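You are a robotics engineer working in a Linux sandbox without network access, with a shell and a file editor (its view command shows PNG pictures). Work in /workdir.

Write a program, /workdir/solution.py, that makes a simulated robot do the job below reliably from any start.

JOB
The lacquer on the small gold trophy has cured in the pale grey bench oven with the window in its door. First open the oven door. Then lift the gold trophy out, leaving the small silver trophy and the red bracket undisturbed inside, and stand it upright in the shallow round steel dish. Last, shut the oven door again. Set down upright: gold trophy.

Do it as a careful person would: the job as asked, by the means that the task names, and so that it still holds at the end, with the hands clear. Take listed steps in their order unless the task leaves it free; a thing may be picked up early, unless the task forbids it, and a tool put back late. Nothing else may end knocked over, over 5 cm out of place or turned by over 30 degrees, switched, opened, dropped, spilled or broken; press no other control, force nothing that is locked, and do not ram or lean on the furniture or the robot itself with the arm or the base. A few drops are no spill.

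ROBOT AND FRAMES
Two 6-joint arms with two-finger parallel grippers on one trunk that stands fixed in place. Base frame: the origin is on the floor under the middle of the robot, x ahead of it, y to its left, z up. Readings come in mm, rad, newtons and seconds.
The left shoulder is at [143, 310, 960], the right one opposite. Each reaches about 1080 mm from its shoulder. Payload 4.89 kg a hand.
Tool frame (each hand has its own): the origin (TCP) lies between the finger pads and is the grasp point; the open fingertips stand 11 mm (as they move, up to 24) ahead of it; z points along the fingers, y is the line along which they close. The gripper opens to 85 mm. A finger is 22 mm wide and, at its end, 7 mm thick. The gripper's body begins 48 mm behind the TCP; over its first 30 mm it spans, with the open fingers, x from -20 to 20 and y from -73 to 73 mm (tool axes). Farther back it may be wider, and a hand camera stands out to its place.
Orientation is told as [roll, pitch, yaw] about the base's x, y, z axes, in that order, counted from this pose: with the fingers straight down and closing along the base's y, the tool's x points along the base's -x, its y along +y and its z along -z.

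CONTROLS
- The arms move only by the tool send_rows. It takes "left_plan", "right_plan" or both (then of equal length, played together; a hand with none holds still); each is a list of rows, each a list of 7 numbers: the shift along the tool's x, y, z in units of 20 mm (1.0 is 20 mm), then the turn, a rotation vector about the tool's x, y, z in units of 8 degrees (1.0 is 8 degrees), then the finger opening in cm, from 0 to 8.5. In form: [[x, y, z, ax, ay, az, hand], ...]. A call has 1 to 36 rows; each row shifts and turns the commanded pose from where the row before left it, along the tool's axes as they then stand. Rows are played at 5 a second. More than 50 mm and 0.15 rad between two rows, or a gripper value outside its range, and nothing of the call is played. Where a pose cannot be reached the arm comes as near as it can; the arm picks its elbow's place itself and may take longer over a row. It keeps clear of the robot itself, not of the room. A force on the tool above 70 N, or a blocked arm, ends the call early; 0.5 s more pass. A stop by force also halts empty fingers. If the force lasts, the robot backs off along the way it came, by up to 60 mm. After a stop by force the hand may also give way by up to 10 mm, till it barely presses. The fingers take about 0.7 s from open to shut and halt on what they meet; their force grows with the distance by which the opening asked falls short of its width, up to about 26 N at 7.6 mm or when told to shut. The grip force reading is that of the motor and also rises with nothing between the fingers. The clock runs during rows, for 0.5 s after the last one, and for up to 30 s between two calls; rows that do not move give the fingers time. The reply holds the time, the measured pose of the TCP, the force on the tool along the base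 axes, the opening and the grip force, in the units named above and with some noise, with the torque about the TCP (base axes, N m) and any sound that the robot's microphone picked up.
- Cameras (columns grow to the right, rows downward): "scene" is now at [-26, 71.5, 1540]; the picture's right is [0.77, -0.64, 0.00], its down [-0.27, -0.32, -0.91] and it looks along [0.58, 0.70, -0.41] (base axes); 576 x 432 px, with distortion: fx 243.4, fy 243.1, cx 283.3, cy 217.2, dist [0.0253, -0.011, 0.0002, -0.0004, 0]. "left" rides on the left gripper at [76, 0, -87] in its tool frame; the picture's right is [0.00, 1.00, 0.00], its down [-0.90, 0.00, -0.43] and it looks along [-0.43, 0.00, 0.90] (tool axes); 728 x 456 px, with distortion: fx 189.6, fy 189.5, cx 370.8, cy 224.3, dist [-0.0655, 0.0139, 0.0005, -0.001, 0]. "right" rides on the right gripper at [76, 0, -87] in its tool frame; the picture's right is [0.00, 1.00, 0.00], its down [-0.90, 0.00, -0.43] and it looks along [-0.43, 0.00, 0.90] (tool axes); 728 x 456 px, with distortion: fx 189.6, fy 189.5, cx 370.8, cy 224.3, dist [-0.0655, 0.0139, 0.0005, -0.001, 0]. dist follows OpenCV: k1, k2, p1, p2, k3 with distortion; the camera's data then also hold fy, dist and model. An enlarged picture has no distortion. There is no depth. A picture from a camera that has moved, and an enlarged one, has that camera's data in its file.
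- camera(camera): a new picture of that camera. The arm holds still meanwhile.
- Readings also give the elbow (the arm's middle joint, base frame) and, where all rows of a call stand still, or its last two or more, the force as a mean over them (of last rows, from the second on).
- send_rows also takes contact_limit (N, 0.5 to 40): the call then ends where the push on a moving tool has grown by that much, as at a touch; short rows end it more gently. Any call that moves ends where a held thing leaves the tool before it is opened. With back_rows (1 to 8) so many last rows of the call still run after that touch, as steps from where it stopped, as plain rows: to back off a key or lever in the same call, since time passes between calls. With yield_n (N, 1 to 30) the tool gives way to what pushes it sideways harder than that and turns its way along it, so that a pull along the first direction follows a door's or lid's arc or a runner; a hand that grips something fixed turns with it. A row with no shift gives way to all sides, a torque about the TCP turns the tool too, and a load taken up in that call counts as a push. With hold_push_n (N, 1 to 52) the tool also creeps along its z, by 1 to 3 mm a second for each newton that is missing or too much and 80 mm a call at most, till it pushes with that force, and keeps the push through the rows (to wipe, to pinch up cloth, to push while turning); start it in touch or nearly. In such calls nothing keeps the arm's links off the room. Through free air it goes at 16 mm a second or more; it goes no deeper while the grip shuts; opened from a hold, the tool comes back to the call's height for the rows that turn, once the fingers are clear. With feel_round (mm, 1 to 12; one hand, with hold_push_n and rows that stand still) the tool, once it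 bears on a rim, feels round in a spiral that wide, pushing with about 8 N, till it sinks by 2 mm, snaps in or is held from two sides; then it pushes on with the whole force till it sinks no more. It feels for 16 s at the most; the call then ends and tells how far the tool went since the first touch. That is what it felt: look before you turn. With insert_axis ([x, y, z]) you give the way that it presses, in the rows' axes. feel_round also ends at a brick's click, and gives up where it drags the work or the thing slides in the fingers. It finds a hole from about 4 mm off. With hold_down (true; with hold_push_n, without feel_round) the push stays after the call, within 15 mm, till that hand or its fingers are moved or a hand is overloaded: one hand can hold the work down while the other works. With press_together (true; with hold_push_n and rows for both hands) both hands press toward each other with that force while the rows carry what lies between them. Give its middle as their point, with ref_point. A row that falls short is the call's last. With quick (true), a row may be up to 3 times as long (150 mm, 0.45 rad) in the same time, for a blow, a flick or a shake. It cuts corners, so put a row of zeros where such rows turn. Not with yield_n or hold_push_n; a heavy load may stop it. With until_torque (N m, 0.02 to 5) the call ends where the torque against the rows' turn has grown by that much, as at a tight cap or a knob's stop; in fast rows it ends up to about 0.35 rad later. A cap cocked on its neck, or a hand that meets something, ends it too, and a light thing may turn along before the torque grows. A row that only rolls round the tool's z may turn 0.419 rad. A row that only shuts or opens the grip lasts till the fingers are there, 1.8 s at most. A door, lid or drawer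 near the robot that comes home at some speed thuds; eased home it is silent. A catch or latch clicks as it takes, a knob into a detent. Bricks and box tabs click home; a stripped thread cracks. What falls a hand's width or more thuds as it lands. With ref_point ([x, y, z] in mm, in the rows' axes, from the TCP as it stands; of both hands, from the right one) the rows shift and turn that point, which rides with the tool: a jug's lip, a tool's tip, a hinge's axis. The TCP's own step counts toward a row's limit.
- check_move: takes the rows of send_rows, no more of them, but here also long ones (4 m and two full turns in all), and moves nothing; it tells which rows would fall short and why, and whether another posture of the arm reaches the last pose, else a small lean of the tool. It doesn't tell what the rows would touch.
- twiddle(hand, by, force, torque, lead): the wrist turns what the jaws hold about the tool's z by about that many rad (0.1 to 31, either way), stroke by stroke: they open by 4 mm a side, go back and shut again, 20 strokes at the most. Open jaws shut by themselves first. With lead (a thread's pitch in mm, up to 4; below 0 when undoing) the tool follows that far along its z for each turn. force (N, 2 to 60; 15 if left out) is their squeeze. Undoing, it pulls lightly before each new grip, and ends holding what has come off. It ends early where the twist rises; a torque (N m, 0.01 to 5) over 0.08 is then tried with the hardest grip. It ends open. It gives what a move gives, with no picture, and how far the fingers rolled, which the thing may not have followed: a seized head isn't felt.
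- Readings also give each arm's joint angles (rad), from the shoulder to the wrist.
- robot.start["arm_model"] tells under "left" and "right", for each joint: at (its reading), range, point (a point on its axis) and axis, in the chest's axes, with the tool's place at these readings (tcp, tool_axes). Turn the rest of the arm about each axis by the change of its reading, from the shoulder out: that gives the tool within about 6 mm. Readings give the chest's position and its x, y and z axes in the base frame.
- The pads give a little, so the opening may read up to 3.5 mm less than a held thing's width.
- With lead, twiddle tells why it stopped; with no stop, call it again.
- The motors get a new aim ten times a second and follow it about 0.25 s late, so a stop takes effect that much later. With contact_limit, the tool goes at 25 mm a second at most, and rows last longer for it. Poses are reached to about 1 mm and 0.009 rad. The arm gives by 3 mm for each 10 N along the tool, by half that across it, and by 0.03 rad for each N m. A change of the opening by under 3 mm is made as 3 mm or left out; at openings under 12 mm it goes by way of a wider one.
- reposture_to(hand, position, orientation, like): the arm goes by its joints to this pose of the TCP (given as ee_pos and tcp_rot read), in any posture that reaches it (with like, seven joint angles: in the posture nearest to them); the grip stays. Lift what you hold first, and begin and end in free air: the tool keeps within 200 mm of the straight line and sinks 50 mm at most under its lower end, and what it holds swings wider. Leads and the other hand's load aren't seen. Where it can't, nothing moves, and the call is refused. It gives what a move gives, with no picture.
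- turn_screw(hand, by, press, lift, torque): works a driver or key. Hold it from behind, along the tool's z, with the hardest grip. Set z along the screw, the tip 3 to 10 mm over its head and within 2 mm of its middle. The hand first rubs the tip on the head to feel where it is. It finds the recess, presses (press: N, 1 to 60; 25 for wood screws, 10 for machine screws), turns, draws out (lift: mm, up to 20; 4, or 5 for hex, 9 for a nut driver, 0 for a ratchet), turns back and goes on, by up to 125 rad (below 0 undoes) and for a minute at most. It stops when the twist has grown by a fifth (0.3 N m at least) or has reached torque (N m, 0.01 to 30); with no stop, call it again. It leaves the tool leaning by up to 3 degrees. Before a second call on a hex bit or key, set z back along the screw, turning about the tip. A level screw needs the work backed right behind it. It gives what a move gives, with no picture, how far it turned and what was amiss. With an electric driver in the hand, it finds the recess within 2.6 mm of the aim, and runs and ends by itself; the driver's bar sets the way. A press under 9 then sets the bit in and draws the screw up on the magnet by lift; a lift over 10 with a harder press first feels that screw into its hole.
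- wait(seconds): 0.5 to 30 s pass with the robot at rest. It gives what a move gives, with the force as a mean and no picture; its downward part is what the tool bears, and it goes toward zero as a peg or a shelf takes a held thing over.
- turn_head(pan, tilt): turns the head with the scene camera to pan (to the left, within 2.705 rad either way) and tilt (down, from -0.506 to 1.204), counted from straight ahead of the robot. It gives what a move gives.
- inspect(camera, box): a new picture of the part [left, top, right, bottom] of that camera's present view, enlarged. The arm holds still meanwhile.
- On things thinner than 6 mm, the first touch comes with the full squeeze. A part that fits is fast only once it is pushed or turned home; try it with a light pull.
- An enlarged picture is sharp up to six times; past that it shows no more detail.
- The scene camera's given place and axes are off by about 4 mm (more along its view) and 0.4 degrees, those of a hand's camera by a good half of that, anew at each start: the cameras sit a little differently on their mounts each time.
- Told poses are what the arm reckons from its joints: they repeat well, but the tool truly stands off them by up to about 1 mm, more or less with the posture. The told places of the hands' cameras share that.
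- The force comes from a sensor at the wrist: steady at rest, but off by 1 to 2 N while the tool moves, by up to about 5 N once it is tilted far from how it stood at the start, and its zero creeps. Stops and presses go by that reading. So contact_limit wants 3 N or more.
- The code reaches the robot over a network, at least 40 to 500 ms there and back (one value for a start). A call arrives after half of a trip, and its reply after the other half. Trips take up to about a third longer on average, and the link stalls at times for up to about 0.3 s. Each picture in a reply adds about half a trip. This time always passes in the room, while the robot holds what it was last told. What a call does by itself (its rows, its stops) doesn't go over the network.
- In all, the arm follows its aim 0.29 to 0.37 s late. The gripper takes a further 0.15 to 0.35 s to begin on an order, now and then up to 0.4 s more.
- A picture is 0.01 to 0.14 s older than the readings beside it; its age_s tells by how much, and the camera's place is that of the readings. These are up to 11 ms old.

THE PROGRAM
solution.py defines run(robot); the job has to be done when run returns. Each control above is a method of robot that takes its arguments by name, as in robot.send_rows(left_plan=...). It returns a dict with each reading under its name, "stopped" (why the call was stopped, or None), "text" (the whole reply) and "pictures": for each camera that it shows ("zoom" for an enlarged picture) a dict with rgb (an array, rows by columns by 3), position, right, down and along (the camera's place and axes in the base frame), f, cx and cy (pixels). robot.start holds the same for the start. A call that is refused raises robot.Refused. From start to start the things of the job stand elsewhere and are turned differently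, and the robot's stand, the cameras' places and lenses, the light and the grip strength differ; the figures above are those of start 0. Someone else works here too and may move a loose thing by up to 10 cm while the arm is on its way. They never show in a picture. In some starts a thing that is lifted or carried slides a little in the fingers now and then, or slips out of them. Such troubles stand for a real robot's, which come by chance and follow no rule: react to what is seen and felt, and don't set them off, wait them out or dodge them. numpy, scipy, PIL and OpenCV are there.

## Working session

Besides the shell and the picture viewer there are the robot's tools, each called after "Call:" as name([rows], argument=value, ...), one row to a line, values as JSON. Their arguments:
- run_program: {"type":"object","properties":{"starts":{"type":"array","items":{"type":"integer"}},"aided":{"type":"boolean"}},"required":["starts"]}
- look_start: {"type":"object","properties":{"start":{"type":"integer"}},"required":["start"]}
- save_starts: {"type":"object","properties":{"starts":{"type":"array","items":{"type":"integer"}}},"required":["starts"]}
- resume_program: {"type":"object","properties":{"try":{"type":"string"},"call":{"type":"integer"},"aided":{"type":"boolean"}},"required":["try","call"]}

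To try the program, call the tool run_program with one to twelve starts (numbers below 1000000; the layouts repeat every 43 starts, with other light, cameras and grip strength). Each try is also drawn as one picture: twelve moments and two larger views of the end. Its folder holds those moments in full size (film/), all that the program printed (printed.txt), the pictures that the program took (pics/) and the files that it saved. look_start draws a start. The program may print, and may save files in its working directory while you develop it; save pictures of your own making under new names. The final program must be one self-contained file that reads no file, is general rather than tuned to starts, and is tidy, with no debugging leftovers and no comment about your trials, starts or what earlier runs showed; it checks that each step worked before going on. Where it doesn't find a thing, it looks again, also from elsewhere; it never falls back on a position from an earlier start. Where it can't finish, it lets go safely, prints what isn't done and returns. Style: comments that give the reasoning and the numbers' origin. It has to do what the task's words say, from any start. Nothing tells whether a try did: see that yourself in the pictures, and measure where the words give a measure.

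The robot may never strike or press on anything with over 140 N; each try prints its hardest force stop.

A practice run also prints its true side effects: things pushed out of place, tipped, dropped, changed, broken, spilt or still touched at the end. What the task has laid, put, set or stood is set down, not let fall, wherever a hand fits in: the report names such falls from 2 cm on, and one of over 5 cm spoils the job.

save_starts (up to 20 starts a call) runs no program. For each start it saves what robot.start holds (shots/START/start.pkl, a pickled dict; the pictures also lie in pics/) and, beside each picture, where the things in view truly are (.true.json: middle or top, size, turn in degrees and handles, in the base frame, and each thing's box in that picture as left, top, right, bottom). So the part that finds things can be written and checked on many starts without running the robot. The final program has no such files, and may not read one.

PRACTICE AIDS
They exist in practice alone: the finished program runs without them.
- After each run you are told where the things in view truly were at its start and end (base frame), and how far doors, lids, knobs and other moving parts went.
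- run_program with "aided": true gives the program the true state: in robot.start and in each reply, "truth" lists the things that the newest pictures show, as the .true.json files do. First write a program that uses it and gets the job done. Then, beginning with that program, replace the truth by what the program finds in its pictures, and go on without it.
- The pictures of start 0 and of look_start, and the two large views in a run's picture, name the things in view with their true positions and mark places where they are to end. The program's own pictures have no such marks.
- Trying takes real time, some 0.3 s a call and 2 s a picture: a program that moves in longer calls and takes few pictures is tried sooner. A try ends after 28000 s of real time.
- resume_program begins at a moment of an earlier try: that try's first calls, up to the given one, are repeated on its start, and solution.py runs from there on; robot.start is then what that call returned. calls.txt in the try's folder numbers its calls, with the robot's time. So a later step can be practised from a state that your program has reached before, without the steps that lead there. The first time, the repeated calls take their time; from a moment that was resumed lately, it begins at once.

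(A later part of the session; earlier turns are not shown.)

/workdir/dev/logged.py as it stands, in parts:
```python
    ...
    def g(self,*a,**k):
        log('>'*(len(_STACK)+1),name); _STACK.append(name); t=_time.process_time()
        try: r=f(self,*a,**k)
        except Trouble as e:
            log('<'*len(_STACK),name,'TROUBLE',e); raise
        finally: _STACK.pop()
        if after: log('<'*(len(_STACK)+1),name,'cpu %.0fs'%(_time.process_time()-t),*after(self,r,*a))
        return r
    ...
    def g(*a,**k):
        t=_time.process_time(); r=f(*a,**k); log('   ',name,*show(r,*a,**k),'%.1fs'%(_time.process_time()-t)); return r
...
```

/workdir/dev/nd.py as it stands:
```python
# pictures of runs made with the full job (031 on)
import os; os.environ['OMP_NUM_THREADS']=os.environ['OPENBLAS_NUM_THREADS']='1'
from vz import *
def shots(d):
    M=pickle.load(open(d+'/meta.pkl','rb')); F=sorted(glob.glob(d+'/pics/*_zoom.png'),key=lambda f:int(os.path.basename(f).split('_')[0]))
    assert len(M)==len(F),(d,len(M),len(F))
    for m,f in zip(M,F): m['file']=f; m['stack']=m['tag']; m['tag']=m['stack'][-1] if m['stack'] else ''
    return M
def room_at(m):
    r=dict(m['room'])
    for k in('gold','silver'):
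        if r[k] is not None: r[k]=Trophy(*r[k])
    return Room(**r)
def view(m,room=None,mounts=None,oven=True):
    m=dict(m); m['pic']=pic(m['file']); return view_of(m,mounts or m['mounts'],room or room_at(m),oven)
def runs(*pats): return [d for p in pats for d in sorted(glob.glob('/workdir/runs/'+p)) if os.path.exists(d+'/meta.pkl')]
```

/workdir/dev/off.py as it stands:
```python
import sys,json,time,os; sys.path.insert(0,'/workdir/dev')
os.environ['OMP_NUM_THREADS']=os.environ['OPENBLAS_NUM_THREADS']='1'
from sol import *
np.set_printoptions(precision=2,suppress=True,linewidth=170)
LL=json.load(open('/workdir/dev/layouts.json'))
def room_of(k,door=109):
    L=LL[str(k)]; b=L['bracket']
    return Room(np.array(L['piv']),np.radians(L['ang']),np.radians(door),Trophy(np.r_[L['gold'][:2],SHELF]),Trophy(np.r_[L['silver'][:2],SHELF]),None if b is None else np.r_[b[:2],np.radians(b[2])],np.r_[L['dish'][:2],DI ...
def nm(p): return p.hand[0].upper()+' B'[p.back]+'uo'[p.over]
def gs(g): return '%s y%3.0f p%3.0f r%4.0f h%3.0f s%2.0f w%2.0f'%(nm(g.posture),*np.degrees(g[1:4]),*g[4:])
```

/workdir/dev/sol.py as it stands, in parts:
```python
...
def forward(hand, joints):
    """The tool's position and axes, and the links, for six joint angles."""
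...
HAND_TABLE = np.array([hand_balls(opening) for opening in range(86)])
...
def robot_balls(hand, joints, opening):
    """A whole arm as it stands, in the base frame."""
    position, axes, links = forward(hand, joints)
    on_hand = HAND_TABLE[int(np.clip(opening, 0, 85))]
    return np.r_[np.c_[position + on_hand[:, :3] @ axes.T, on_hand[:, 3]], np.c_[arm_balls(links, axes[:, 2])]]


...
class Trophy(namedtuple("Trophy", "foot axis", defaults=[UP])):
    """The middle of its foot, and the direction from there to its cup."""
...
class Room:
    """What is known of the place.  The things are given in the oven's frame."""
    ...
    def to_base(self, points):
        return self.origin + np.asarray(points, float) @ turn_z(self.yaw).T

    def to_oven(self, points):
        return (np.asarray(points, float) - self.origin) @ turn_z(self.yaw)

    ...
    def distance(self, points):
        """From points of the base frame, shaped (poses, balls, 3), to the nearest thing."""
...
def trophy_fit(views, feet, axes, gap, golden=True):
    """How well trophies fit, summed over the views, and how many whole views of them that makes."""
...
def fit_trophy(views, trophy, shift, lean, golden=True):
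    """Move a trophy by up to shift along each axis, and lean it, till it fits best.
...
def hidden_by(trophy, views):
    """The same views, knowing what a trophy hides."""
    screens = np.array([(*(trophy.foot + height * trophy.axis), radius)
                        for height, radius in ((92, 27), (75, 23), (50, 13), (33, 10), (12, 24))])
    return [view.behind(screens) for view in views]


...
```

Call:
run_program(starts=[9,12,17,31,5,4], aided=true)

```text
start 9: the program ran to its end; ended at 328 s after 92 calls; force stops 0; side effects: none; picture: runs/036_start9/film.png
truly, at the start (base frame, mm): curing oven door middle [865.0, 79.0, 1074.0], turned to 0.0 degrees (shut 0.0, open 110.0); trophy middle [989.0, 158.0, 1048.0], turned 114.0 degrees; steel parts dish middle [804.0, -328.0, 913.0], turned 92.0 degrees; trophy middle [1108.0, 79.0, 1048.0], turned 171.0 degrees; powdered bracket middle [956.0, 69.0, 1018.0], turned 152.0 degrees
truly, at the end (base frame, mm): curing oven door middle [865.0, 79.0, 1074.0], turned to 0.0 degrees (shut 0.0, open 110.0); trophy middle [802.0, -328.0, 956.0], turned 66.0 degrees; steel parts dish middle [804.0, -328.0, 913.0], turned 92.0 degrees; trophy middle [1108.0, 79.0, 1048.0], turned 171.0 degrees; powdered bracket middle [956.0, 69.0, 1018.0], turned 152.0 degrees
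truly, parts that move: curing oven door turns from 0 (shut) to 110 (open) degrees: 0 at the start, 0 to 109.1 on the way, 0 at the end; curing oven heat dial turns from 0 (shut) to 90 (open) degrees: 0 at the start, 0 to 0 on the way, 0 at the end; curing oven start button slides from 0 (shut) to 5 (open) mm: -0 at the start, -0 to -0 on the way, -0 at the end; curing oven stop button slides from 0 (shut) to 5 (open) mm: -0 at the start, -0 to -0 on the way, -0 at the end; curing oven fan turns from 0 (shut) to 360 (open) degrees: 0 at the start, 0 to 0 on the way, 0 at the end; paint shaker start button slides from 0 (shut) to 5 (open) mm: -0 at the start, -0 to -0 on the way, -0 at the end; paint shaker stop button slides from 0 (shut) to 5 (open) mm: -0 at the start, -0 to -0 on the way, -0 at the end; shaker cradle slides from -15 (shut) to 15 (open) mm: -0 at the start, -0 to -0 on the way, -0 at the end
Looking again: the gold trophy is no longer where it was.
Done: the gold trophy stands in the dish and the oven is shut.

start 12: the program ran to its end; ended at 395 s after 134 calls; force stops 0; side effects: none; picture: runs/036_start12/film.png
truly, at the start (base frame, mm): curing oven door middle [715.0, 30.0, 1074.0], turned to 0.0 degrees (shut 0.0, open 110.0); trophy middle [782.0, 146.0, 1048.0], turned 137.0 degrees; steel parts dish middle [809.0, -377.0, 913.0], turned 28.0 degrees; trophy middle [874.0, -81.0, 1048.0], turned 37.0 degrees; powdered bracket middle [826.0, 55.0, 1018.0], turned -11.0 degrees; curing oven heat dial middle [718.0, -225.0, 1100.0], turned to 0.0 degrees (shut 0.0, open 90.0); curing oven start button middle [721.0, -200.0, 960.0], slid to -0.0 (shut 0.0, open 5.0); curing oven stop button middle [721.0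, -250.0, 960.0], slid to -0.0 (shut 0.0, open 5.0)
truly, at the end (base frame, mm): curing oven door middle [715.0, 30.0, 1074.0], turned to 0.0 degrees (shut 0.0, open 110.0); trophy middle [815.0, -378.0, 956.0], turned 89.0 degrees; steel parts dish middle [809.0, -377.0, 913.0], turned 28.0 degrees; trophy middle [874.0, -81.0, 1048.0], turned 37.0 degrees; powdered bracket middle [826.0, 55.0, 1018.0], turned -11.0 degrees; curing oven heat dial middle [718.0, -225.0, 1100.0], turned to 0.0 degrees (shut 0.0, open 90.0)
truly, parts that move: curing oven door turns from 0 (shut) to 110 (open) degrees: 0 at the start, 0 to 109.1 on the way, 0 at the end; curing oven heat dial turns from 0 (shut) to 90 (open) degrees: 0 at the start, 0 to 0 on the way, 0 at the end; curing oven start button slides from 0 (shut) to 5 (open) mm: -0 at the start, -0 to -0 on the way, -0 at the end; curing oven stop button slides from 0 (shut) to 5 (open) mm: -0 at the start, -0 to -0 on the way, -0 at the end; curing oven fan turns from 0 (shut) to 360 (open) degrees: 0 at the start, 0 to 0 on the way, 0 at the end; vibratory tumbler lid turns from 0 (shut) to 100 (open) degrees: -0 at the start, -0 to -0 on the way, -0 at the end; tumbler bowl slides from -4 (shut) to 4 (open) mm: -0 at the start, -0 to -0 on the way, -0 at the end; vibratory tumbler stop button slides from 0 (shut) to 5 (open) mm: -0 at the start, -0 to -0 on the way, -0 at the end
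Looking again: the left arm was stopped again and again.
Done: the gold trophy stands in the dish and the oven is shut.

start 17: the program ran to its end; ended at 271 s after 95 calls; force stops 0; side effects: none; picture: runs/036_start17/film.png
truly, at the start (base frame, mm): curing oven door middle [765.0, 179.0, 1074.0], turned to 0.0 degrees (shut 0.0, open 110.0); trophy middle [892.0, 178.0, 1048.0], turned -177.0 degrees; steel parts dish middle [721.0, -339.0, 913.0], turned 117.0 degrees; trophy middle [993.0, 105.0, 1048.0], turned 103.0 degrees; powdered bracket middle [947.0, 252.0, 1018.0], turned -7.0 degrees; curing oven heat dial middle [768.0, -75.0, 1100.0], turned to 0.0 degrees (shut 0.0, open 90.0)
truly, at the end (base frame, mm): curing oven door middle [765.0, 179.0, 1074.0], turned to -0.0 degrees (shut 0.0, open 110.0); trophy middle [721.0, -338.0, 956.0], turned 167.0 degrees; steel parts dish middle [721.0, -339.0, 913.0], turned 117.0 degrees; trophy middle [993.0, 105.0, 1048.0], turned 103.0 degrees; powdered bracket middle [947.0, 252.0, 1018.0], turned -7.0 degrees
truly, parts that move: curing oven door turns from 0 (shut) to 110 (open) degrees: 0 at the start, 0 to 109.4 on the way, -0 at the end; curing oven heat dial turns from 0 (shut) to 90 (open) degrees: 0 at the start, 0 to 0 on the way, 0 at the end; curing oven start button slides from 0 (shut) to 5 (open) mm: -0 at the start, -0 to -0 on the way, -0 at the end; curing oven stop button slides from 0 (shut) to 5 (open) mm: -0 at the start, -0 to -0 on the way, -0 at the end; curing oven fan turns from 0 (shut) to 360 (open) degrees: 0 at the start, 0 to 0 on the way, 0 at the end; wing nuts drawer slides from 0 (shut) to 115 (open) mm: 0 at the start, 0 to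 0 on the way, 0 at the end; paint shaker start button slides from 0 (shut) to 5 (open) mm: -0 at the start, -0 to -0 on the way, -0 at the end; paint shaker stop button slides from 0 (shut) to 5 (open) mm: -0 at the start, -0 to -0 on the way, -0 at the end
Looking again: the gold trophy is no longer where it was.
Done: the gold trophy stands in the dish and the oven is shut.

start 31: the program ran to its end; ended at 299 s after 101 calls; force stops 0; side effects: none; picture: runs/036_start31/film.png
truly, at the start (base frame, mm): curing oven door middle [815.0, 80.0, 1074.0], turned to 0.0 degrees (shut 0.0, open 110.0); trophy middle [883.0, 162.0, 1048.0], turned -75.0 degrees; steel parts dish middle [793.0, -478.0, 913.0], turned -36.0 degrees; trophy middle [1012.0, 16.0, 1048.0], turned 46.0 degrees; powdered bracket middle [1009.0, 171.0, 1018.0], turned -70.0 degrees
truly, at the end (base frame, mm): curing oven door middle [815.0, 80.0, 1074.0], turned to 0.0 degrees (shut 0.0, open 110.0); trophy middle [790.0, -480.0, 956.0], turned -104.0 degrees; steel parts dish middle [793.0, -478.0, 913.0], turned -36.0 degrees; trophy middle [1012.0, 16.0, 1048.0], turned 46.0 degrees; powdered bracket middle [1009.0, 171.0, 1018.0], turned -70.0 degrees
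truly, parts that move: curing oven door turns from 0 (shut) to 110 (open) degrees: 0 at the start, 0 to 108.1 on the way, 0 at the end; curing oven heat dial turns from 0 (shut) to 90 (open) degrees: 0 at the start, 0 to 0 on the way, 0 at the end; curing oven start button slides from 0 (shut) to 5 (open) mm: -0 at the start, -0 to -0 on the way, -0 at the end; curing oven stop button slides from 0 (shut) to 5 (open) mm: -0 at the start, -0 to -0 on the way, -0 at the end; curing oven fan turns from 0 (shut) to 360 (open) degrees: 0 at the start, 0 to 0 on the way, 0 at the end; paint shaker stop button slides from 0 (shut) to 5 (open) mm: -0 at the start, -0 to -0 on the way, -0 at the end; shaker clamp arm turns from 0 (shut) to 100 (open) degrees: -0 at the start, -0 to -0 on the way, -0 at the end; shaker clamp turns from 0 (shut) to 100 (open) degrees: -0 at the start, -0 to -0 on the way, -0 at the end
Looking again: the gold trophy is no longer where it was.
Done: the gold trophy stands in the dish and the oven is shut.

start 5: the program ran to its end; ended at 278 s after 93 calls; force stops 0; side effects: none; picture: runs/036_start5/film.png
truly, at the start (base frame, mm): curing oven door middle [865.0, 80.0, 1074.0], turned to 0.0 degrees (shut 0.0, open 110.0); trophy middle [941.0, 167.0, 1048.0], turned 90.0 degrees; steel parts dish middle [962.0, -365.0, 913.0], turned -44.0 degrees; trophy middle [1021.0, 21.0, 1048.0], turned 65.0 degrees; powdered bracket middle [937.0, 35.0, 1018.0], turned -8.0 degrees
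truly, at the end (base frame, mm): curing oven door middle [865.0, 80.0, 1074.0], turned to -0.0 degrees (shut 0.0, open 110.0); trophy middle [958.0, -365.0, 956.0], turned 41.0 degrees; steel parts dish middle [962.0, -365.0, 913.0], turned -44.0 degrees; trophy middle [1021.0, 21.0, 1048.0], turned 65.0 degrees; powdered bracket middle [937.0, 35.0, 1018.0], turned -8.0 degrees
truly, parts that move: curing oven door turns from 0 (shut) to 110 (open) degrees: 0 at the start, 0 to 109 on the way, -0 at the end; curing oven heat dial turns from 0 (shut) to 90 (open) degrees: 0 at the start, 0 to 0 on the way, 0 at the end; curing oven start button slides from 0 (shut) to 5 (open) mm: -0 at the start, -0 to -0 on the way, -0 at the end; curing oven stop button slides from 0 (shut) to 5 (open) mm: -0 at the start, -0 to -0 on the way, -0 at the end; curing oven fan turns from 0 (shut) to 360 (open) degrees: 0 at the start, 0 to 0 on the way, 0 at the end; paint shaker stop button slides from 0 (shut) to 5 (open) mm: -0 at the start, -0 to -0 on the way, -0 at the end; shaker clamp arm turns from 0 (shut) to 100 (open) degrees: -0 at the start, -0 to -0 on the way, -0 at the end; shaker clamp turns from 0 (shut) to 100 (open) degrees: -0 at the start, -0 to -0 on the way, -0 at the end
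Looking again: the gold trophy is no longer where it was.
Done: the gold trophy stands in the dish and the oven is shut.

start 4: the program ran to its end; ended at 405 s after 115 calls; force stops 0; side effects: none; picture: runs/036_start4/film.png
truly, at the start (base frame, mm): curing oven door middle [815.0, 30.0, 1074.0], turned to 0.0 degrees (shut 0.0, open 110.0); trophy middle [983.0, 117.0, 1048.0], turned 29.0 degrees; steel parts dish middle [728.0, -285.0, 913.0], turned 67.0 degrees; trophy middle [867.0, 81.0, 1048.0], turned 178.0 degrees; powdered bracket middle [1041.0, -1.0, 1018.0], turned 126.0 degrees
truly, at the end (base frame, mm): curing oven door middle [815.0, 30.0, 1074.0], turned to -0.0 degrees (shut 0.0, open 110.0); trophy middle [721.0, -284.0, 956.0], turned 28.0 degrees; steel parts dish middle [728.0, -285.0, 913.0], turned 67.0 degrees; trophy middle [867.0, 81.0, 1048.0], turned 178.0 degrees; powdered bracket middle [1041.0, -1.0, 1018.0], turned 126.0 degrees
truly, parts that move: curing oven door turns from 0 (shut) to 110 (open) degrees: 0 at the start, 0 to 108.8 on the way, -0 at the end; curing oven heat dial turns from 0 (shut) to 90 (open) degrees: 0 at the start, 0 to 0 on the way, 0 at the end; curing oven start button slides from 0 (shut) to 5 (open) mm: -0 at the start, -0 to -0 on the way, -0 at the end; curing oven stop button slides from 0 (shut) to 5 (open) mm: -0 at the start, -0 to -0 on the way, -0 at the end; curing oven fan turns from 0 (shut) to 360 (open) degrees: 0 at the start, 0 to 0 on the way, 0 at the end; wing nuts drawer slides from 0 (shut) to 115 (open) mm: 0 at the start, 0 to 0 on the way, 0 at the end; dome nuts drawer slides from 0 (shut) to 115 (open) mm: 0 at the start, 0 to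 0 on the way, 0 at the end; axle nuts drawer slides from 0 (shut) to 115 (open) mm: 0 at the start, 0 to 0 on the way, 0 at the end
Looking again: the fingers did not close on the gold trophy.
Done: the gold trophy stands in the dish and the oven is shut.
```

```bash
cd /workdir; for s in 12 4; do echo == $s; sed -n '/CHAOS/,/TROUBLE/p' runs/036_start$s/log.txt | grep -e CHAOS -e PLAN -e check_gold -e fit_trophy -e spot_gold -e STOP -e TROUBLE -e ' look ' -e send | cut -c1-190; done; grep -h -A12 'CHAOS dish' runs/036_start9/log.txt | head -1;  grep -h -e 'CHAOS dish' -e 'follow_dish cpu' -e 'find_dish cpu' runs/036_start9/log.txt
```

```text
== 12
CHAOS gold [ 79.  -64.1  96. ] -> [106.6  20.6  96. ]
  #39 look scene [292, 194, 509, 356]
CHAOS dish [ 104.1 -585.4    4. ] -> [  81.1 -626.1    4. ]
    plan_fetch PLAN L o y-68 p -9 r  -1 h 96 s17 w75 [ 60. -90.  96.] 354.6s
  #49 163s l send n3  [-254.7   61.5  472.3] F [0.6, 1.4, 2.0] w 75.2  
  #50 167s l send n11  [-30.8 136.3 366.4] F [0.5, 2.3, 2.7] w 75.2  
>> check_gold
  #51 look left [221, 213, 540, 413]
    fit_trophy [115.9  33.4  96. ] plain 0.01 0.0s
    fit_trophy [89.1 95.7 96. ] plain 0.10 0.0s
    fit_trophy [144.4  95.5 102.2] ax[-0.95 -0.28 0.15] plain 0.17 0.0s
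    spot_gold [89.1 95.7 96. ] plain 0.00 0.5s
    fit_trophy [105.7  20.6  96. ] plain 0.01 0.2s
<< check_gold cpu 1s None gold [105.7  20.6  96. ] true mid [ 79.3 -65.3 148.2]
  #52 171s l send n5  [ 33.7 119.1 273.6] F [0.8, 2.8, 3.3] w 75.2  
>> check_gold
  #53 look left [182, 207, 579, 456]
    fit_trophy [105.9   9.5  96. ] plain 0.02 0.0s
    fit_trophy [89.5 45.6 96. ] plain 0.04 0.0s
    fit_trophy [ 63.4  46.7 113.6] ax[0.90 0.44 0.04] plain 0.24 0.0s
    spot_gold [89.5 45.6 96. ] plain 0.00 0.6s
    fit_trophy [110.6  21.   96. ] plain 0.02 0.2s
<< check_gold cpu 1s None gold [110.6  21.   96. ] true mid [ 79.3 -65.3 148.2]
  #54 174s l send n4  [ 73.1  87.2 191.8] F [0.6, 2.7, 3.6] w 75.2  
>> check_gold
  #55 look left [192, 120, 728, 456]
    fit_trophy [119.7  15.8  96. ] plain 0.01 0.0s
    fit_trophy [82.6 60.2 96. ] plain 0.05 0.0s
    fit_trophy [255.7  50.9 113.7] ax[0.01 1.00 0.06] plain 0.08 0.0s
    spot_gold [255.7  50.9 113.7] ax[0.01 1.00 0.06] plain 0.08 0.5s
    fit_trophy [110.9  20.9  96. ] plain 0.01 0.2s
<< check_gold cpu 1s None gold [110.9  20.9  96. ] true mid [ 79.3 -65.3 148.2]
  #56 178s l send n5  [ 99.3  52.1 192.6] F [1.2, 2.8, 3.3] w 75.2  
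  #57 180s l send n4 cl9 [ 95.9  40.5 204.1] F [1.4, 3.0, 2.9] w 75.2 STOP stopped in row 4 (left hand): the arm was blocked (upper arm on something outside); the commanded pose is now the m
  #58 184s l send n8  [ 99.4  51.3 193.6] F [1.0, 2.9, 2.5] w 75.2  hardest press of base, trunk or arm so far: 79 N
  #59 186s l send n4 cl9 [ 96.2  39.9 205.2] F [1.4, 2.3, 3.5] w 75.2 STOP stopped in row 4 (left hand): the arm was blocked (upper arm on something outside); the commanded pose is now the m
  #60 188s l send n2 cl9 [ 94.5  48.6 215.9] F [1.0, 2.8, 2.9] w 75.2  hardest press of base, trunk or arm so far: 79 N
  #61 190s l send n6  [ 96.2  49.5 199. ] F [1.2, 3.3, 3.3] w 75.2  hardest press of base, trunk or arm so far: 79 N
  #62 193s l send n4 cl9 [ 94.6  40.5 204.9] F [1.4, 2.9, 3.5] w 75.2 STOP stopped in row 4 (left hand): the arm was blocked (upper arm on something outside); the commanded pose is now the m
< pick_up TROUBLE the left arm was stopped again and again
== 4
CHAOS gold [180.9 -92.5  96. ] -> [ 161.7 -188.5   96. ]
  #39 look scene [177, 158, 367, 300]
CHAOS dish [ -79.7 -494.1    4. ] -> [-110.2 -451.2    4. ]
    plan_fetch PLAN R u y -2 p 21 r   2 h 98 s 6 w74 [-110.2 -451.2    4. ] 11.6s
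  #40 130s r send n3  [-354.9 -480.9  471.2] F [0.2, 0.9, 1.5] w 74.4  
  #41 135s r send n15  [ -71.6 -266.8  255.4] F [-1.6, 0.8, 2.3] w 74.4  
>> check_gold
  #42 look right [193, 0, 567, 234]
    fit_trophy [ 159.6 -197.6   96. ] plain 0.08 0.0s
    fit_trophy [  35.2 -146.    96. ] plain 0.13 0.0s
    fit_trophy [  92.7 -159.4  120.3] ax[0.73 0.68 -0.06] plain 0.12 0.0s
    spot_gold [  92.7 -159.4  120.3] ax[0.73 0.68 -0.06] plain 0.12 0.6s
    fit_trophy [ 159.3 -193.2   96. ] plain 0.04 0.2s
<< check_gold cpu 1s None gold [ 159.3 -193.2   96. ] true mid [180.5 -93.1 148.1]
  #43 139s r send n5  [  37.1 -221.6  214.4] F [-1.8, 1.2, 2.7] w 74.0  
>> check_gold
  #44 look right [5, 0, 591, 367]
    fit_trophy [ 163.4 -201.    96. ] plain 0.09 0.0s
    fit_trophy [ 198.3 -200.    96. ] plain 0.12 0.0s
    fit_trophy [ 162.2 -128.2  114. ] ax[0.85 0.53 0.06] plain 0.16 0.0s
    spot_gold [ 162.2 -128.2  114. ] ax[0.85 0.53 0.06] plain 0.16 0.6s
    fit_trophy [ 158.8 -193.8   96. ] plain 0.04 0.2s
<< check_gold cpu 1s None gold [ 158.8 -193.8   96. ] true mid [180.5 -93.1 148.1]
  #45 142s r send n3  [  91.9 -217.4  205.8] F [-0.7, 1.2, 2.2] w 74.0  
>> check_gold
  #46 look right [0, 0, 728, 456]
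    fit_trophy [ 157.9 -183.3   96. ] plain 0.06 0.0s
    fit_trophy [180.6 -93.6  96. ] plain 0.20 0.0s
    fit_trophy [ 159.3 -115.1  111. ] ax[0.80 0.60 0.09] plain 0.18 0.0s
    spot_gold [180.6 -93.6  96. ] plain 0.20 0.6s
    fit_trophy [ 158.6 -194.5   96. ] plain 0.05 0.3s
<< check_gold cpu 1s None gold [ 158.6 -194.5   96. ] true mid [180.5 -93.1 148.1]
  #47 148s r send n12  [ 152.5 -194.6  196.8] F [-2.0, 0.5, 2.5] w 74.4  
  #48 150s r send n3  [ 152.5 -194.7  196.7] F [-1.6, 0.4, 2.8] w 0.0  
  #49 152s r send n3  [ 152.5 -194.7  196.7] F [-1.8, 0.4, 2.8] w 74.0  
< pick_up TROUBLE the fingers did not close on the gold trophy
CHAOS dish [ -50.9 -586.     4. ] -> [ -65.2 -623.5    4. ]
< find_dish cpu 0s None dish [ -50.9 -586.     4. ] [array([ -50.2, -588.1,   13.3])]
CHAOS dish [ -50.9 -586.     4. ] -> [ -65.2 -623.5    4. ]
< find_dish cpu 0s None dish [ -51.2 -586.2    4. ] [array([ -50.3, -587.9,   13.2])]
<<< follow_dish cpu 0s True dish [ -52.4 -586.8    4. ] [array([ -50.3, -587.9,   13.2])]
<<< follow_dish cpu 0s True dish [ -52.9 -587.     4. ] [array([ -50.3, -587.9,   13.2])]
<< follow_dish cpu 0s True dish [ -52.9 -586.9    4. ] [array([ -50.3, -587.9,   13.2])]
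```

```bash
cd /workdir/dev; cat > h10.py <<'E'
from nd import *
rng=np.random.default_rng(1); T=[];F=[];S=[];SF=[]
for d in runs('03[1-6]_*'):
    for m in shots(d):
        if m['tag']!='check_gold': continue
        room=room_at(m); t=m['truth'].get('gold')
        if t is None or np.linalg.norm(room.to_oven(t['centre'])-room.gold.middle)>8: continue
        V=hidden_by(room.silver,[view(m,room)]); g=room.gold
        scope, lean = ((1, 1, 0), 0) if g.stands else ((1, 1, 0.3), 0.1)
        def test(g):
            seen,pl=fit_trophy(V,g,12*np.array(scope),lean); f,s=trophy_fit(V,seen.foot[None],seen.axis[None],1.3)
            f0,s0=trophy_fit(V,g.foot[None],g.axis[None],1.3)
            return pl,s0[0],f[0]/max(s[0],1e-3)
        r=test(g); T.append(r)
        if r[0]<0.22: print(d[-11:],m['file'][-12:-9],np.round(r,2))
        for _ in range(200):
            a=rng.uniform(0,6.28); f=g.foot+rng.uniform(30,100)*np.array([np.cos(a),np.sin(a),0])
            if not g.on_shelf or (f[0]>65 and -305<f[1]<-55 and replace(room,gold=None).distance(room.to_base([[f+[0,0,20],f+[0,0,90]]])).min()>19): break
        F.append(test(Trophy(f,g.axis)))
T=np.array(T);F=np.array(F); np.set_printoptions(precision=2,suppress=True)
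print(len(T))
for q in(0,2,10,50,90,98,100): print(q,np.percentile(T,q,0),np.percentile(F,q,0))
for s in(0.3,0.4,0.5,0.6):
  for p in(0.12,0.15,0.2): print(s,p,'false alarms',((T[:,1]>s)&(T[:,2]<p)).sum(),'caught %.2f'%((F[:,1]>s)&(F[:,2]<p)).mean())
E
python3 h10.py; grep -n -A3 '^57\b\|^#\?57 ' ../runs/036_start12/calls.txt | cut -c1-300 | head
```

```text
/032_start4 056 [0.03 0.   0.34]
/032_start4 058 [0. 0. 0.]
033_start10 064 [0.03 0.   0.41]
033_start10 109 [0.02 0.03 0.25]
033_start10 153 [0.09 0.03 0.15]
033_start10 197 [0.09 0.03 0.14]
033_start10 238 [0.17 0.18 0.49]
033_start10 240 [0.04 0.05 0.37]
033_start10 281 [0.21 0.18 0.34]
033_start10 283 [0.08 0.03 0.14]
033_start10 324 [0.21 0.34 0.35]
033_start10 326 [0.01 0.   0.14]
033_start10 328 [0. 0. 0.]
033_start19 066 [0.01 0.   0.1 ]
/033_start2 067 [0. 0. 0.]
/033_start2 069 [0. 0. 0.]
033_start20 064 [0. 0. 0.]
033_start20 066 [0.06 0.05 0.23]
033_start25 056 [0.08 0.05 0.68]
033_start25 059 [0.08 0.08 0.51]
033_start25 062 [0.01 0.   0.16]
033_start28 054 [0.03 0.   0.24]
033_start28 057 [0.14 0.18 0.42]
034_start10 064 [0.01 0.   0.16]
/034_start2 067 [0. 0. 0.]
/034_start2 069 [0.09 0.08 0.58]
034_start28 052 [0.03 0.   0.38]
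034_start28 055 [0.02 0.   0.46]
035_start24 063 [0.16 0.24 0.48]
/036_start4 091 [0.03 0.   0.35]
219
0 [0. 0. 0.] [0. 0. 0.]
2 [0. 0. 0.] [0.01 0.   0.02]
10 [0.08 0.05 0.31] [0.03 0.3  0.03]
50 [0.42 0.89 0.43] [0.07 0.89 0.07]
90 [0.5  1.   0.51] [0.16 1.   0.19]
98 [0.54 1.   0.56] [0.29 1.   0.32]
100 [0.59 1.   0.68] [0.54 1.   0.54]
0.3 0.12 false alarms 0 caught 0.68
0.3 0.15 false alarms 0 caught 0.77
0.3 0.2 false alarms 0 caught 0.84
0.4 0.12 false alarms 0 caught 0.66
0.4 0.15 false alarms 0 caught 0.76
0.4 0.2 false alarms 0 caught 0.82
0.5 0.12 false alarms 0 caught 0.62
0.5 0.15 false alarms 0 caught 0.71
0.5 0.2 false alarms 0 caught 0.77
0.6 0.12 false alarms 0 caught 0.59
0.6 0.15 false alarms 0 caught 0.67
0.6 0.2 false alarms 0 caught 0.73
57:57 180.4 s send_rows
58-58 183.6 s send_rows
59-59 186.2 s send_rows
60-60 188.3 s send_rows
```

```bash
cd /workdir/dev; cat > h11.py <<'E'
from nd import *
rng=np.random.default_rng(1); T=[];F=[]
for d in runs('03[1-6]_*'):
    stage=0
    for m in shots(d):
        if m['tag']!='check_gold': stage=0; continue
        stage+=1
        room=room_at(m); t=m['truth'].get('gold')
        if not room.gold.on_shelf or stage>1: continue
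        V=hidden_by(room.gold,[view(m,room)]); g=room.silver
        def test(g):
            seen,pl=fit_trophy(V,g,(6,6,0),0,False); f,s=trophy_fit(V,seen.foot[None],seen.axis[None],1.3,False)
            return pl,s[0],f[0]/max(s[0],1e-3)
        r=test(g); T.append(r)
        for _ in range(200):
            a=rng.uniform(0,6.28); f=g.foot+rng.uniform(30,100)*np.array([np.cos(a),np.sin(a),0])
            if (f[0]>65 and -305<f[1]<-55 and replace(room,silver=None).distance(room.to_base([[f+[0,0,20],f+[0,0,90]]])).min()>19): break
        F.append(test(Trophy(f,g.axis)))
T=np.array(T);F=np.array(F); np.set_printoptions(precision=2,suppress=True)
print(len(T))
for q in(0,2,10,50,90,98,100): print(q,np.percentile(T,q,0),np.percentile(F,q,0))
for s in(0.3,0.5,0.6):
  for p in(0.06,0.08,0.1,0.12): print(s,p,'false alarms',((T[:,1]>s)&(T[:,0]<p)).sum(),'caught %.2f'%((F[:,1]>s)&(F[:,0]<p)).mean())
E
python3 h11.py; ls ../runs/036_start12; grep -n -i -e 'left_joint' ../runs/036_start12/printed.txt | head -2
```

```text
65
0 [0. 0. 0.] [0. 0. 0.]
2 [0. 0. 0.] [0. 0. 0.]
10 [0.11 0.27 0.18] [0.02 0.22 0.02]
50 [0.21 1.   0.22] [0.05 0.95 0.06]
90 [0.28 1.   0.29] [0.1  1.   0.11]
98 [0.3  1.   0.31] [0.14 1.   0.14]
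100 [0.32 1.   0.35] [0.15 1.   0.15]
0.3 0.06 false alarms 0 caught 0.43
0.3 0.08 false alarms 0 caught 0.65
0.3 0.1 false alarms 0 caught 0.75
0.3 0.12 false alarms 0 caught 0.82
0.5 0.06 false alarms 0 caught 0.37
0.5 0.08 false alarms 0 caught 0.57
0.5 0.1 false alarms 0 caught 0.68
0.5 0.12 false alarms 0 caught 0.74
0.6 0.06 false alarms 0 caught 0.37
0.6 0.08 false alarms 0 caught 0.57
0.6 0.1 false alarms 0 caught 0.68
0.6 0.12 false alarms 0 caught 0.74
calls.txt
film
film.png
log.txt
meta.pkl
pics
printed.txt
solution.py
```

```bash
cd /workdir; cp solution.py dev/keep_solution.py; cat > solution.py <<'E'
def run(robot):
    s=robot.start
    print(s['left_joint angles'], s['left_ee_pos'], s['left_elbow'])
E
grep -e 'study_oven cpu' -e 'swing_door cpu' runs/036_start12/log.txt
```

```text
< study_oven cpu 2s [702.9 211.5 900.2] -0.02
< swing_door cpu 2s door 108.8 clicks 0
< swing_door cpu 3s door 0.4 clicks 1
```

Call:
resume_program(try="036_start12", call=57, aided=true)

```text
start 12: the program ran to its end; ended at 181 s after 0 calls; force stops 0; side effects: none; picture: runs/037_start12/film.png
truly, at the start (base frame, mm): curing oven door middle [715.0, 30.0, 1074.0], turned to 0.0 degrees (shut 0.0, open 110.0); trophy middle [782.0, 146.0, 1048.0], turned 137.0 degrees; steel parts dish middle [809.0, -377.0, 913.0], turned 28.0 degrees; trophy middle [874.0, -81.0, 1048.0], turned 37.0 degrees; powdered bracket middle [826.0, 55.0, 1018.0], turned -11.0 degrees; curing oven heat dial middle [718.0, -225.0, 1100.0], turned to 0.0 degrees (shut 0.0, open 90.0); curing oven start button middle [721.0, -200.0, 960.0], slid to -0.0 (shut 0.0, open 5.0); curing oven stop button middle [721.0, -250.0, 960.0], slid to -0.0 (shut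 0.0, open 5.0)
truly, at the end (base frame, mm): curing oven door middle [528.0, 256.0, 1074.0], turned to 108.6 degrees (shut 0.0, open 110.0); trophy middle [782.0, 146.0, 1048.0], turned 137.0 degrees; steel parts dish middle [809.0, -377.0, 913.0], turned 28.0 degrees; trophy middle [874.0, -81.0, 1048.0], turned 37.0 degrees; powdered bracket middle [826.0, 55.0, 1018.0], turned -11.0 degrees; tape roll middle [866.0, 290.0, 913.0], turned 72.0 degrees; tarnished bolt middle [710.0, 449.0, 910.0], turned -90.0 degrees; socket middle [1024.0, 278.0, 917.0], turned -130.0 degrees; tarnished bolt middle [660.0, 449.0, 910.0], turned -90.0 degrees; curing oven fan middle [1048.0, 30.0, 1120.0], turned to 0.0 degrees (shut 0.0, open 360.0); tarnished bolt middle [610.0, 449.0, 910.0], turned -90.0 degrees; curing oven heat dial middle [718.0, -225.0, 1100.0], turned to 0.0 degrees (shut 0.0, open 90.0); drill bit middle [1076.0, 426.0, 904.0], turned 147.0 degrees; vibratory tumbler lid middle [888.0, 650.0, 1107.0], turned to -0.0 degrees (shut 0.0, open 100.0); tumbler bowl middle [890.0, 650.0, 1039.0], slid to -0.0 (shut -4.0, open 4.0)
truly, parts that move: curing oven door turns from 0 (shut) to 110 (open) degrees: 0 at the start, 0 to 109.1 on the way, 108.6 at the end; curing oven heat dial turns from 0 (shut) to 90 (open) degrees: 0 at the start, 0 to 0 on the way, 0 at the end; curing oven start button slides from 0 (shut) to 5 (open) mm: -0 at the start, -0 to -0 on the way, -0 at the end; curing oven stop button slides from 0 (shut) to 5 (open) mm: -0 at the start, -0 to -0 on the way, -0 at the end; vibratory tumbler lid turns from 0 (shut) to 100 (open) degrees: -0 at the start, -0 to -0 on the way, -0 at the end; tumbler bowl slides from -4 (shut) to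 4 (open) mm: -0 at the start, -0 to -0 on the way, -0 at the end; vibratory tumbler stop button slides from 0 (shut) to 5 (open) mm: -0 at the start, -0 to -0 on the way, -0 at the end; curing oven fan turns from 0 (shut) to 360 (open) degrees: 0 at the start, 0 to 0 on the way, 0 at the end
[-0.29, 0.543, 0.0, 1.597, 1.632, -0.188, 1.058] [798.0, 252.0, 1104.3] [272.1, 476.1, 1324.0]
```

```bash
cd /workdir/dev; cat > h12.py <<'E'
from off import *
room=Room(np.array([702.9,211.5,900.2]),np.radians(-0.02),np.radians(108.8))
q=np.array([-0.29,0.543,1.597,1.632,-0.188,1.058])
B=robot_balls('left',q,75); d=room.distance(B[None,:,:3])[0]-B[:,3]
n=len(HAND_TABLE[0])
for k in np.argsort(d)[:8]: print(k,k-n,round(d[k],1),room.to_oven(B[k,:3]),B[k,3])
P,A,L=forward('left',q); print(P,L.elbow)
E
python3 h12.py
```

```text
2 -76 10.6 [ 61.17  15.07 197.64] 4.5
0 -78 12.9 [ 60.29  17.36 212.44] 4.5
87 9 14.8 [-423.88  146.41  378.29] 86.0
6 -72 15.5 [ 56.43  21.49 198.4 ] 6.0
4 -74 17.2 [ 55.79  23.17 209.25] 6.0
69 -9 18.9 [  0.73 275.11 161.47] 41.5
76 -2 19.4 [ 13.61 310.06 156.83] 17.0
88 10 22.6 [-406.05  151.74  409.11] 86.0
[ 797.94  252.28 1103.47] [ 272.43  476.09 1323.87]
```

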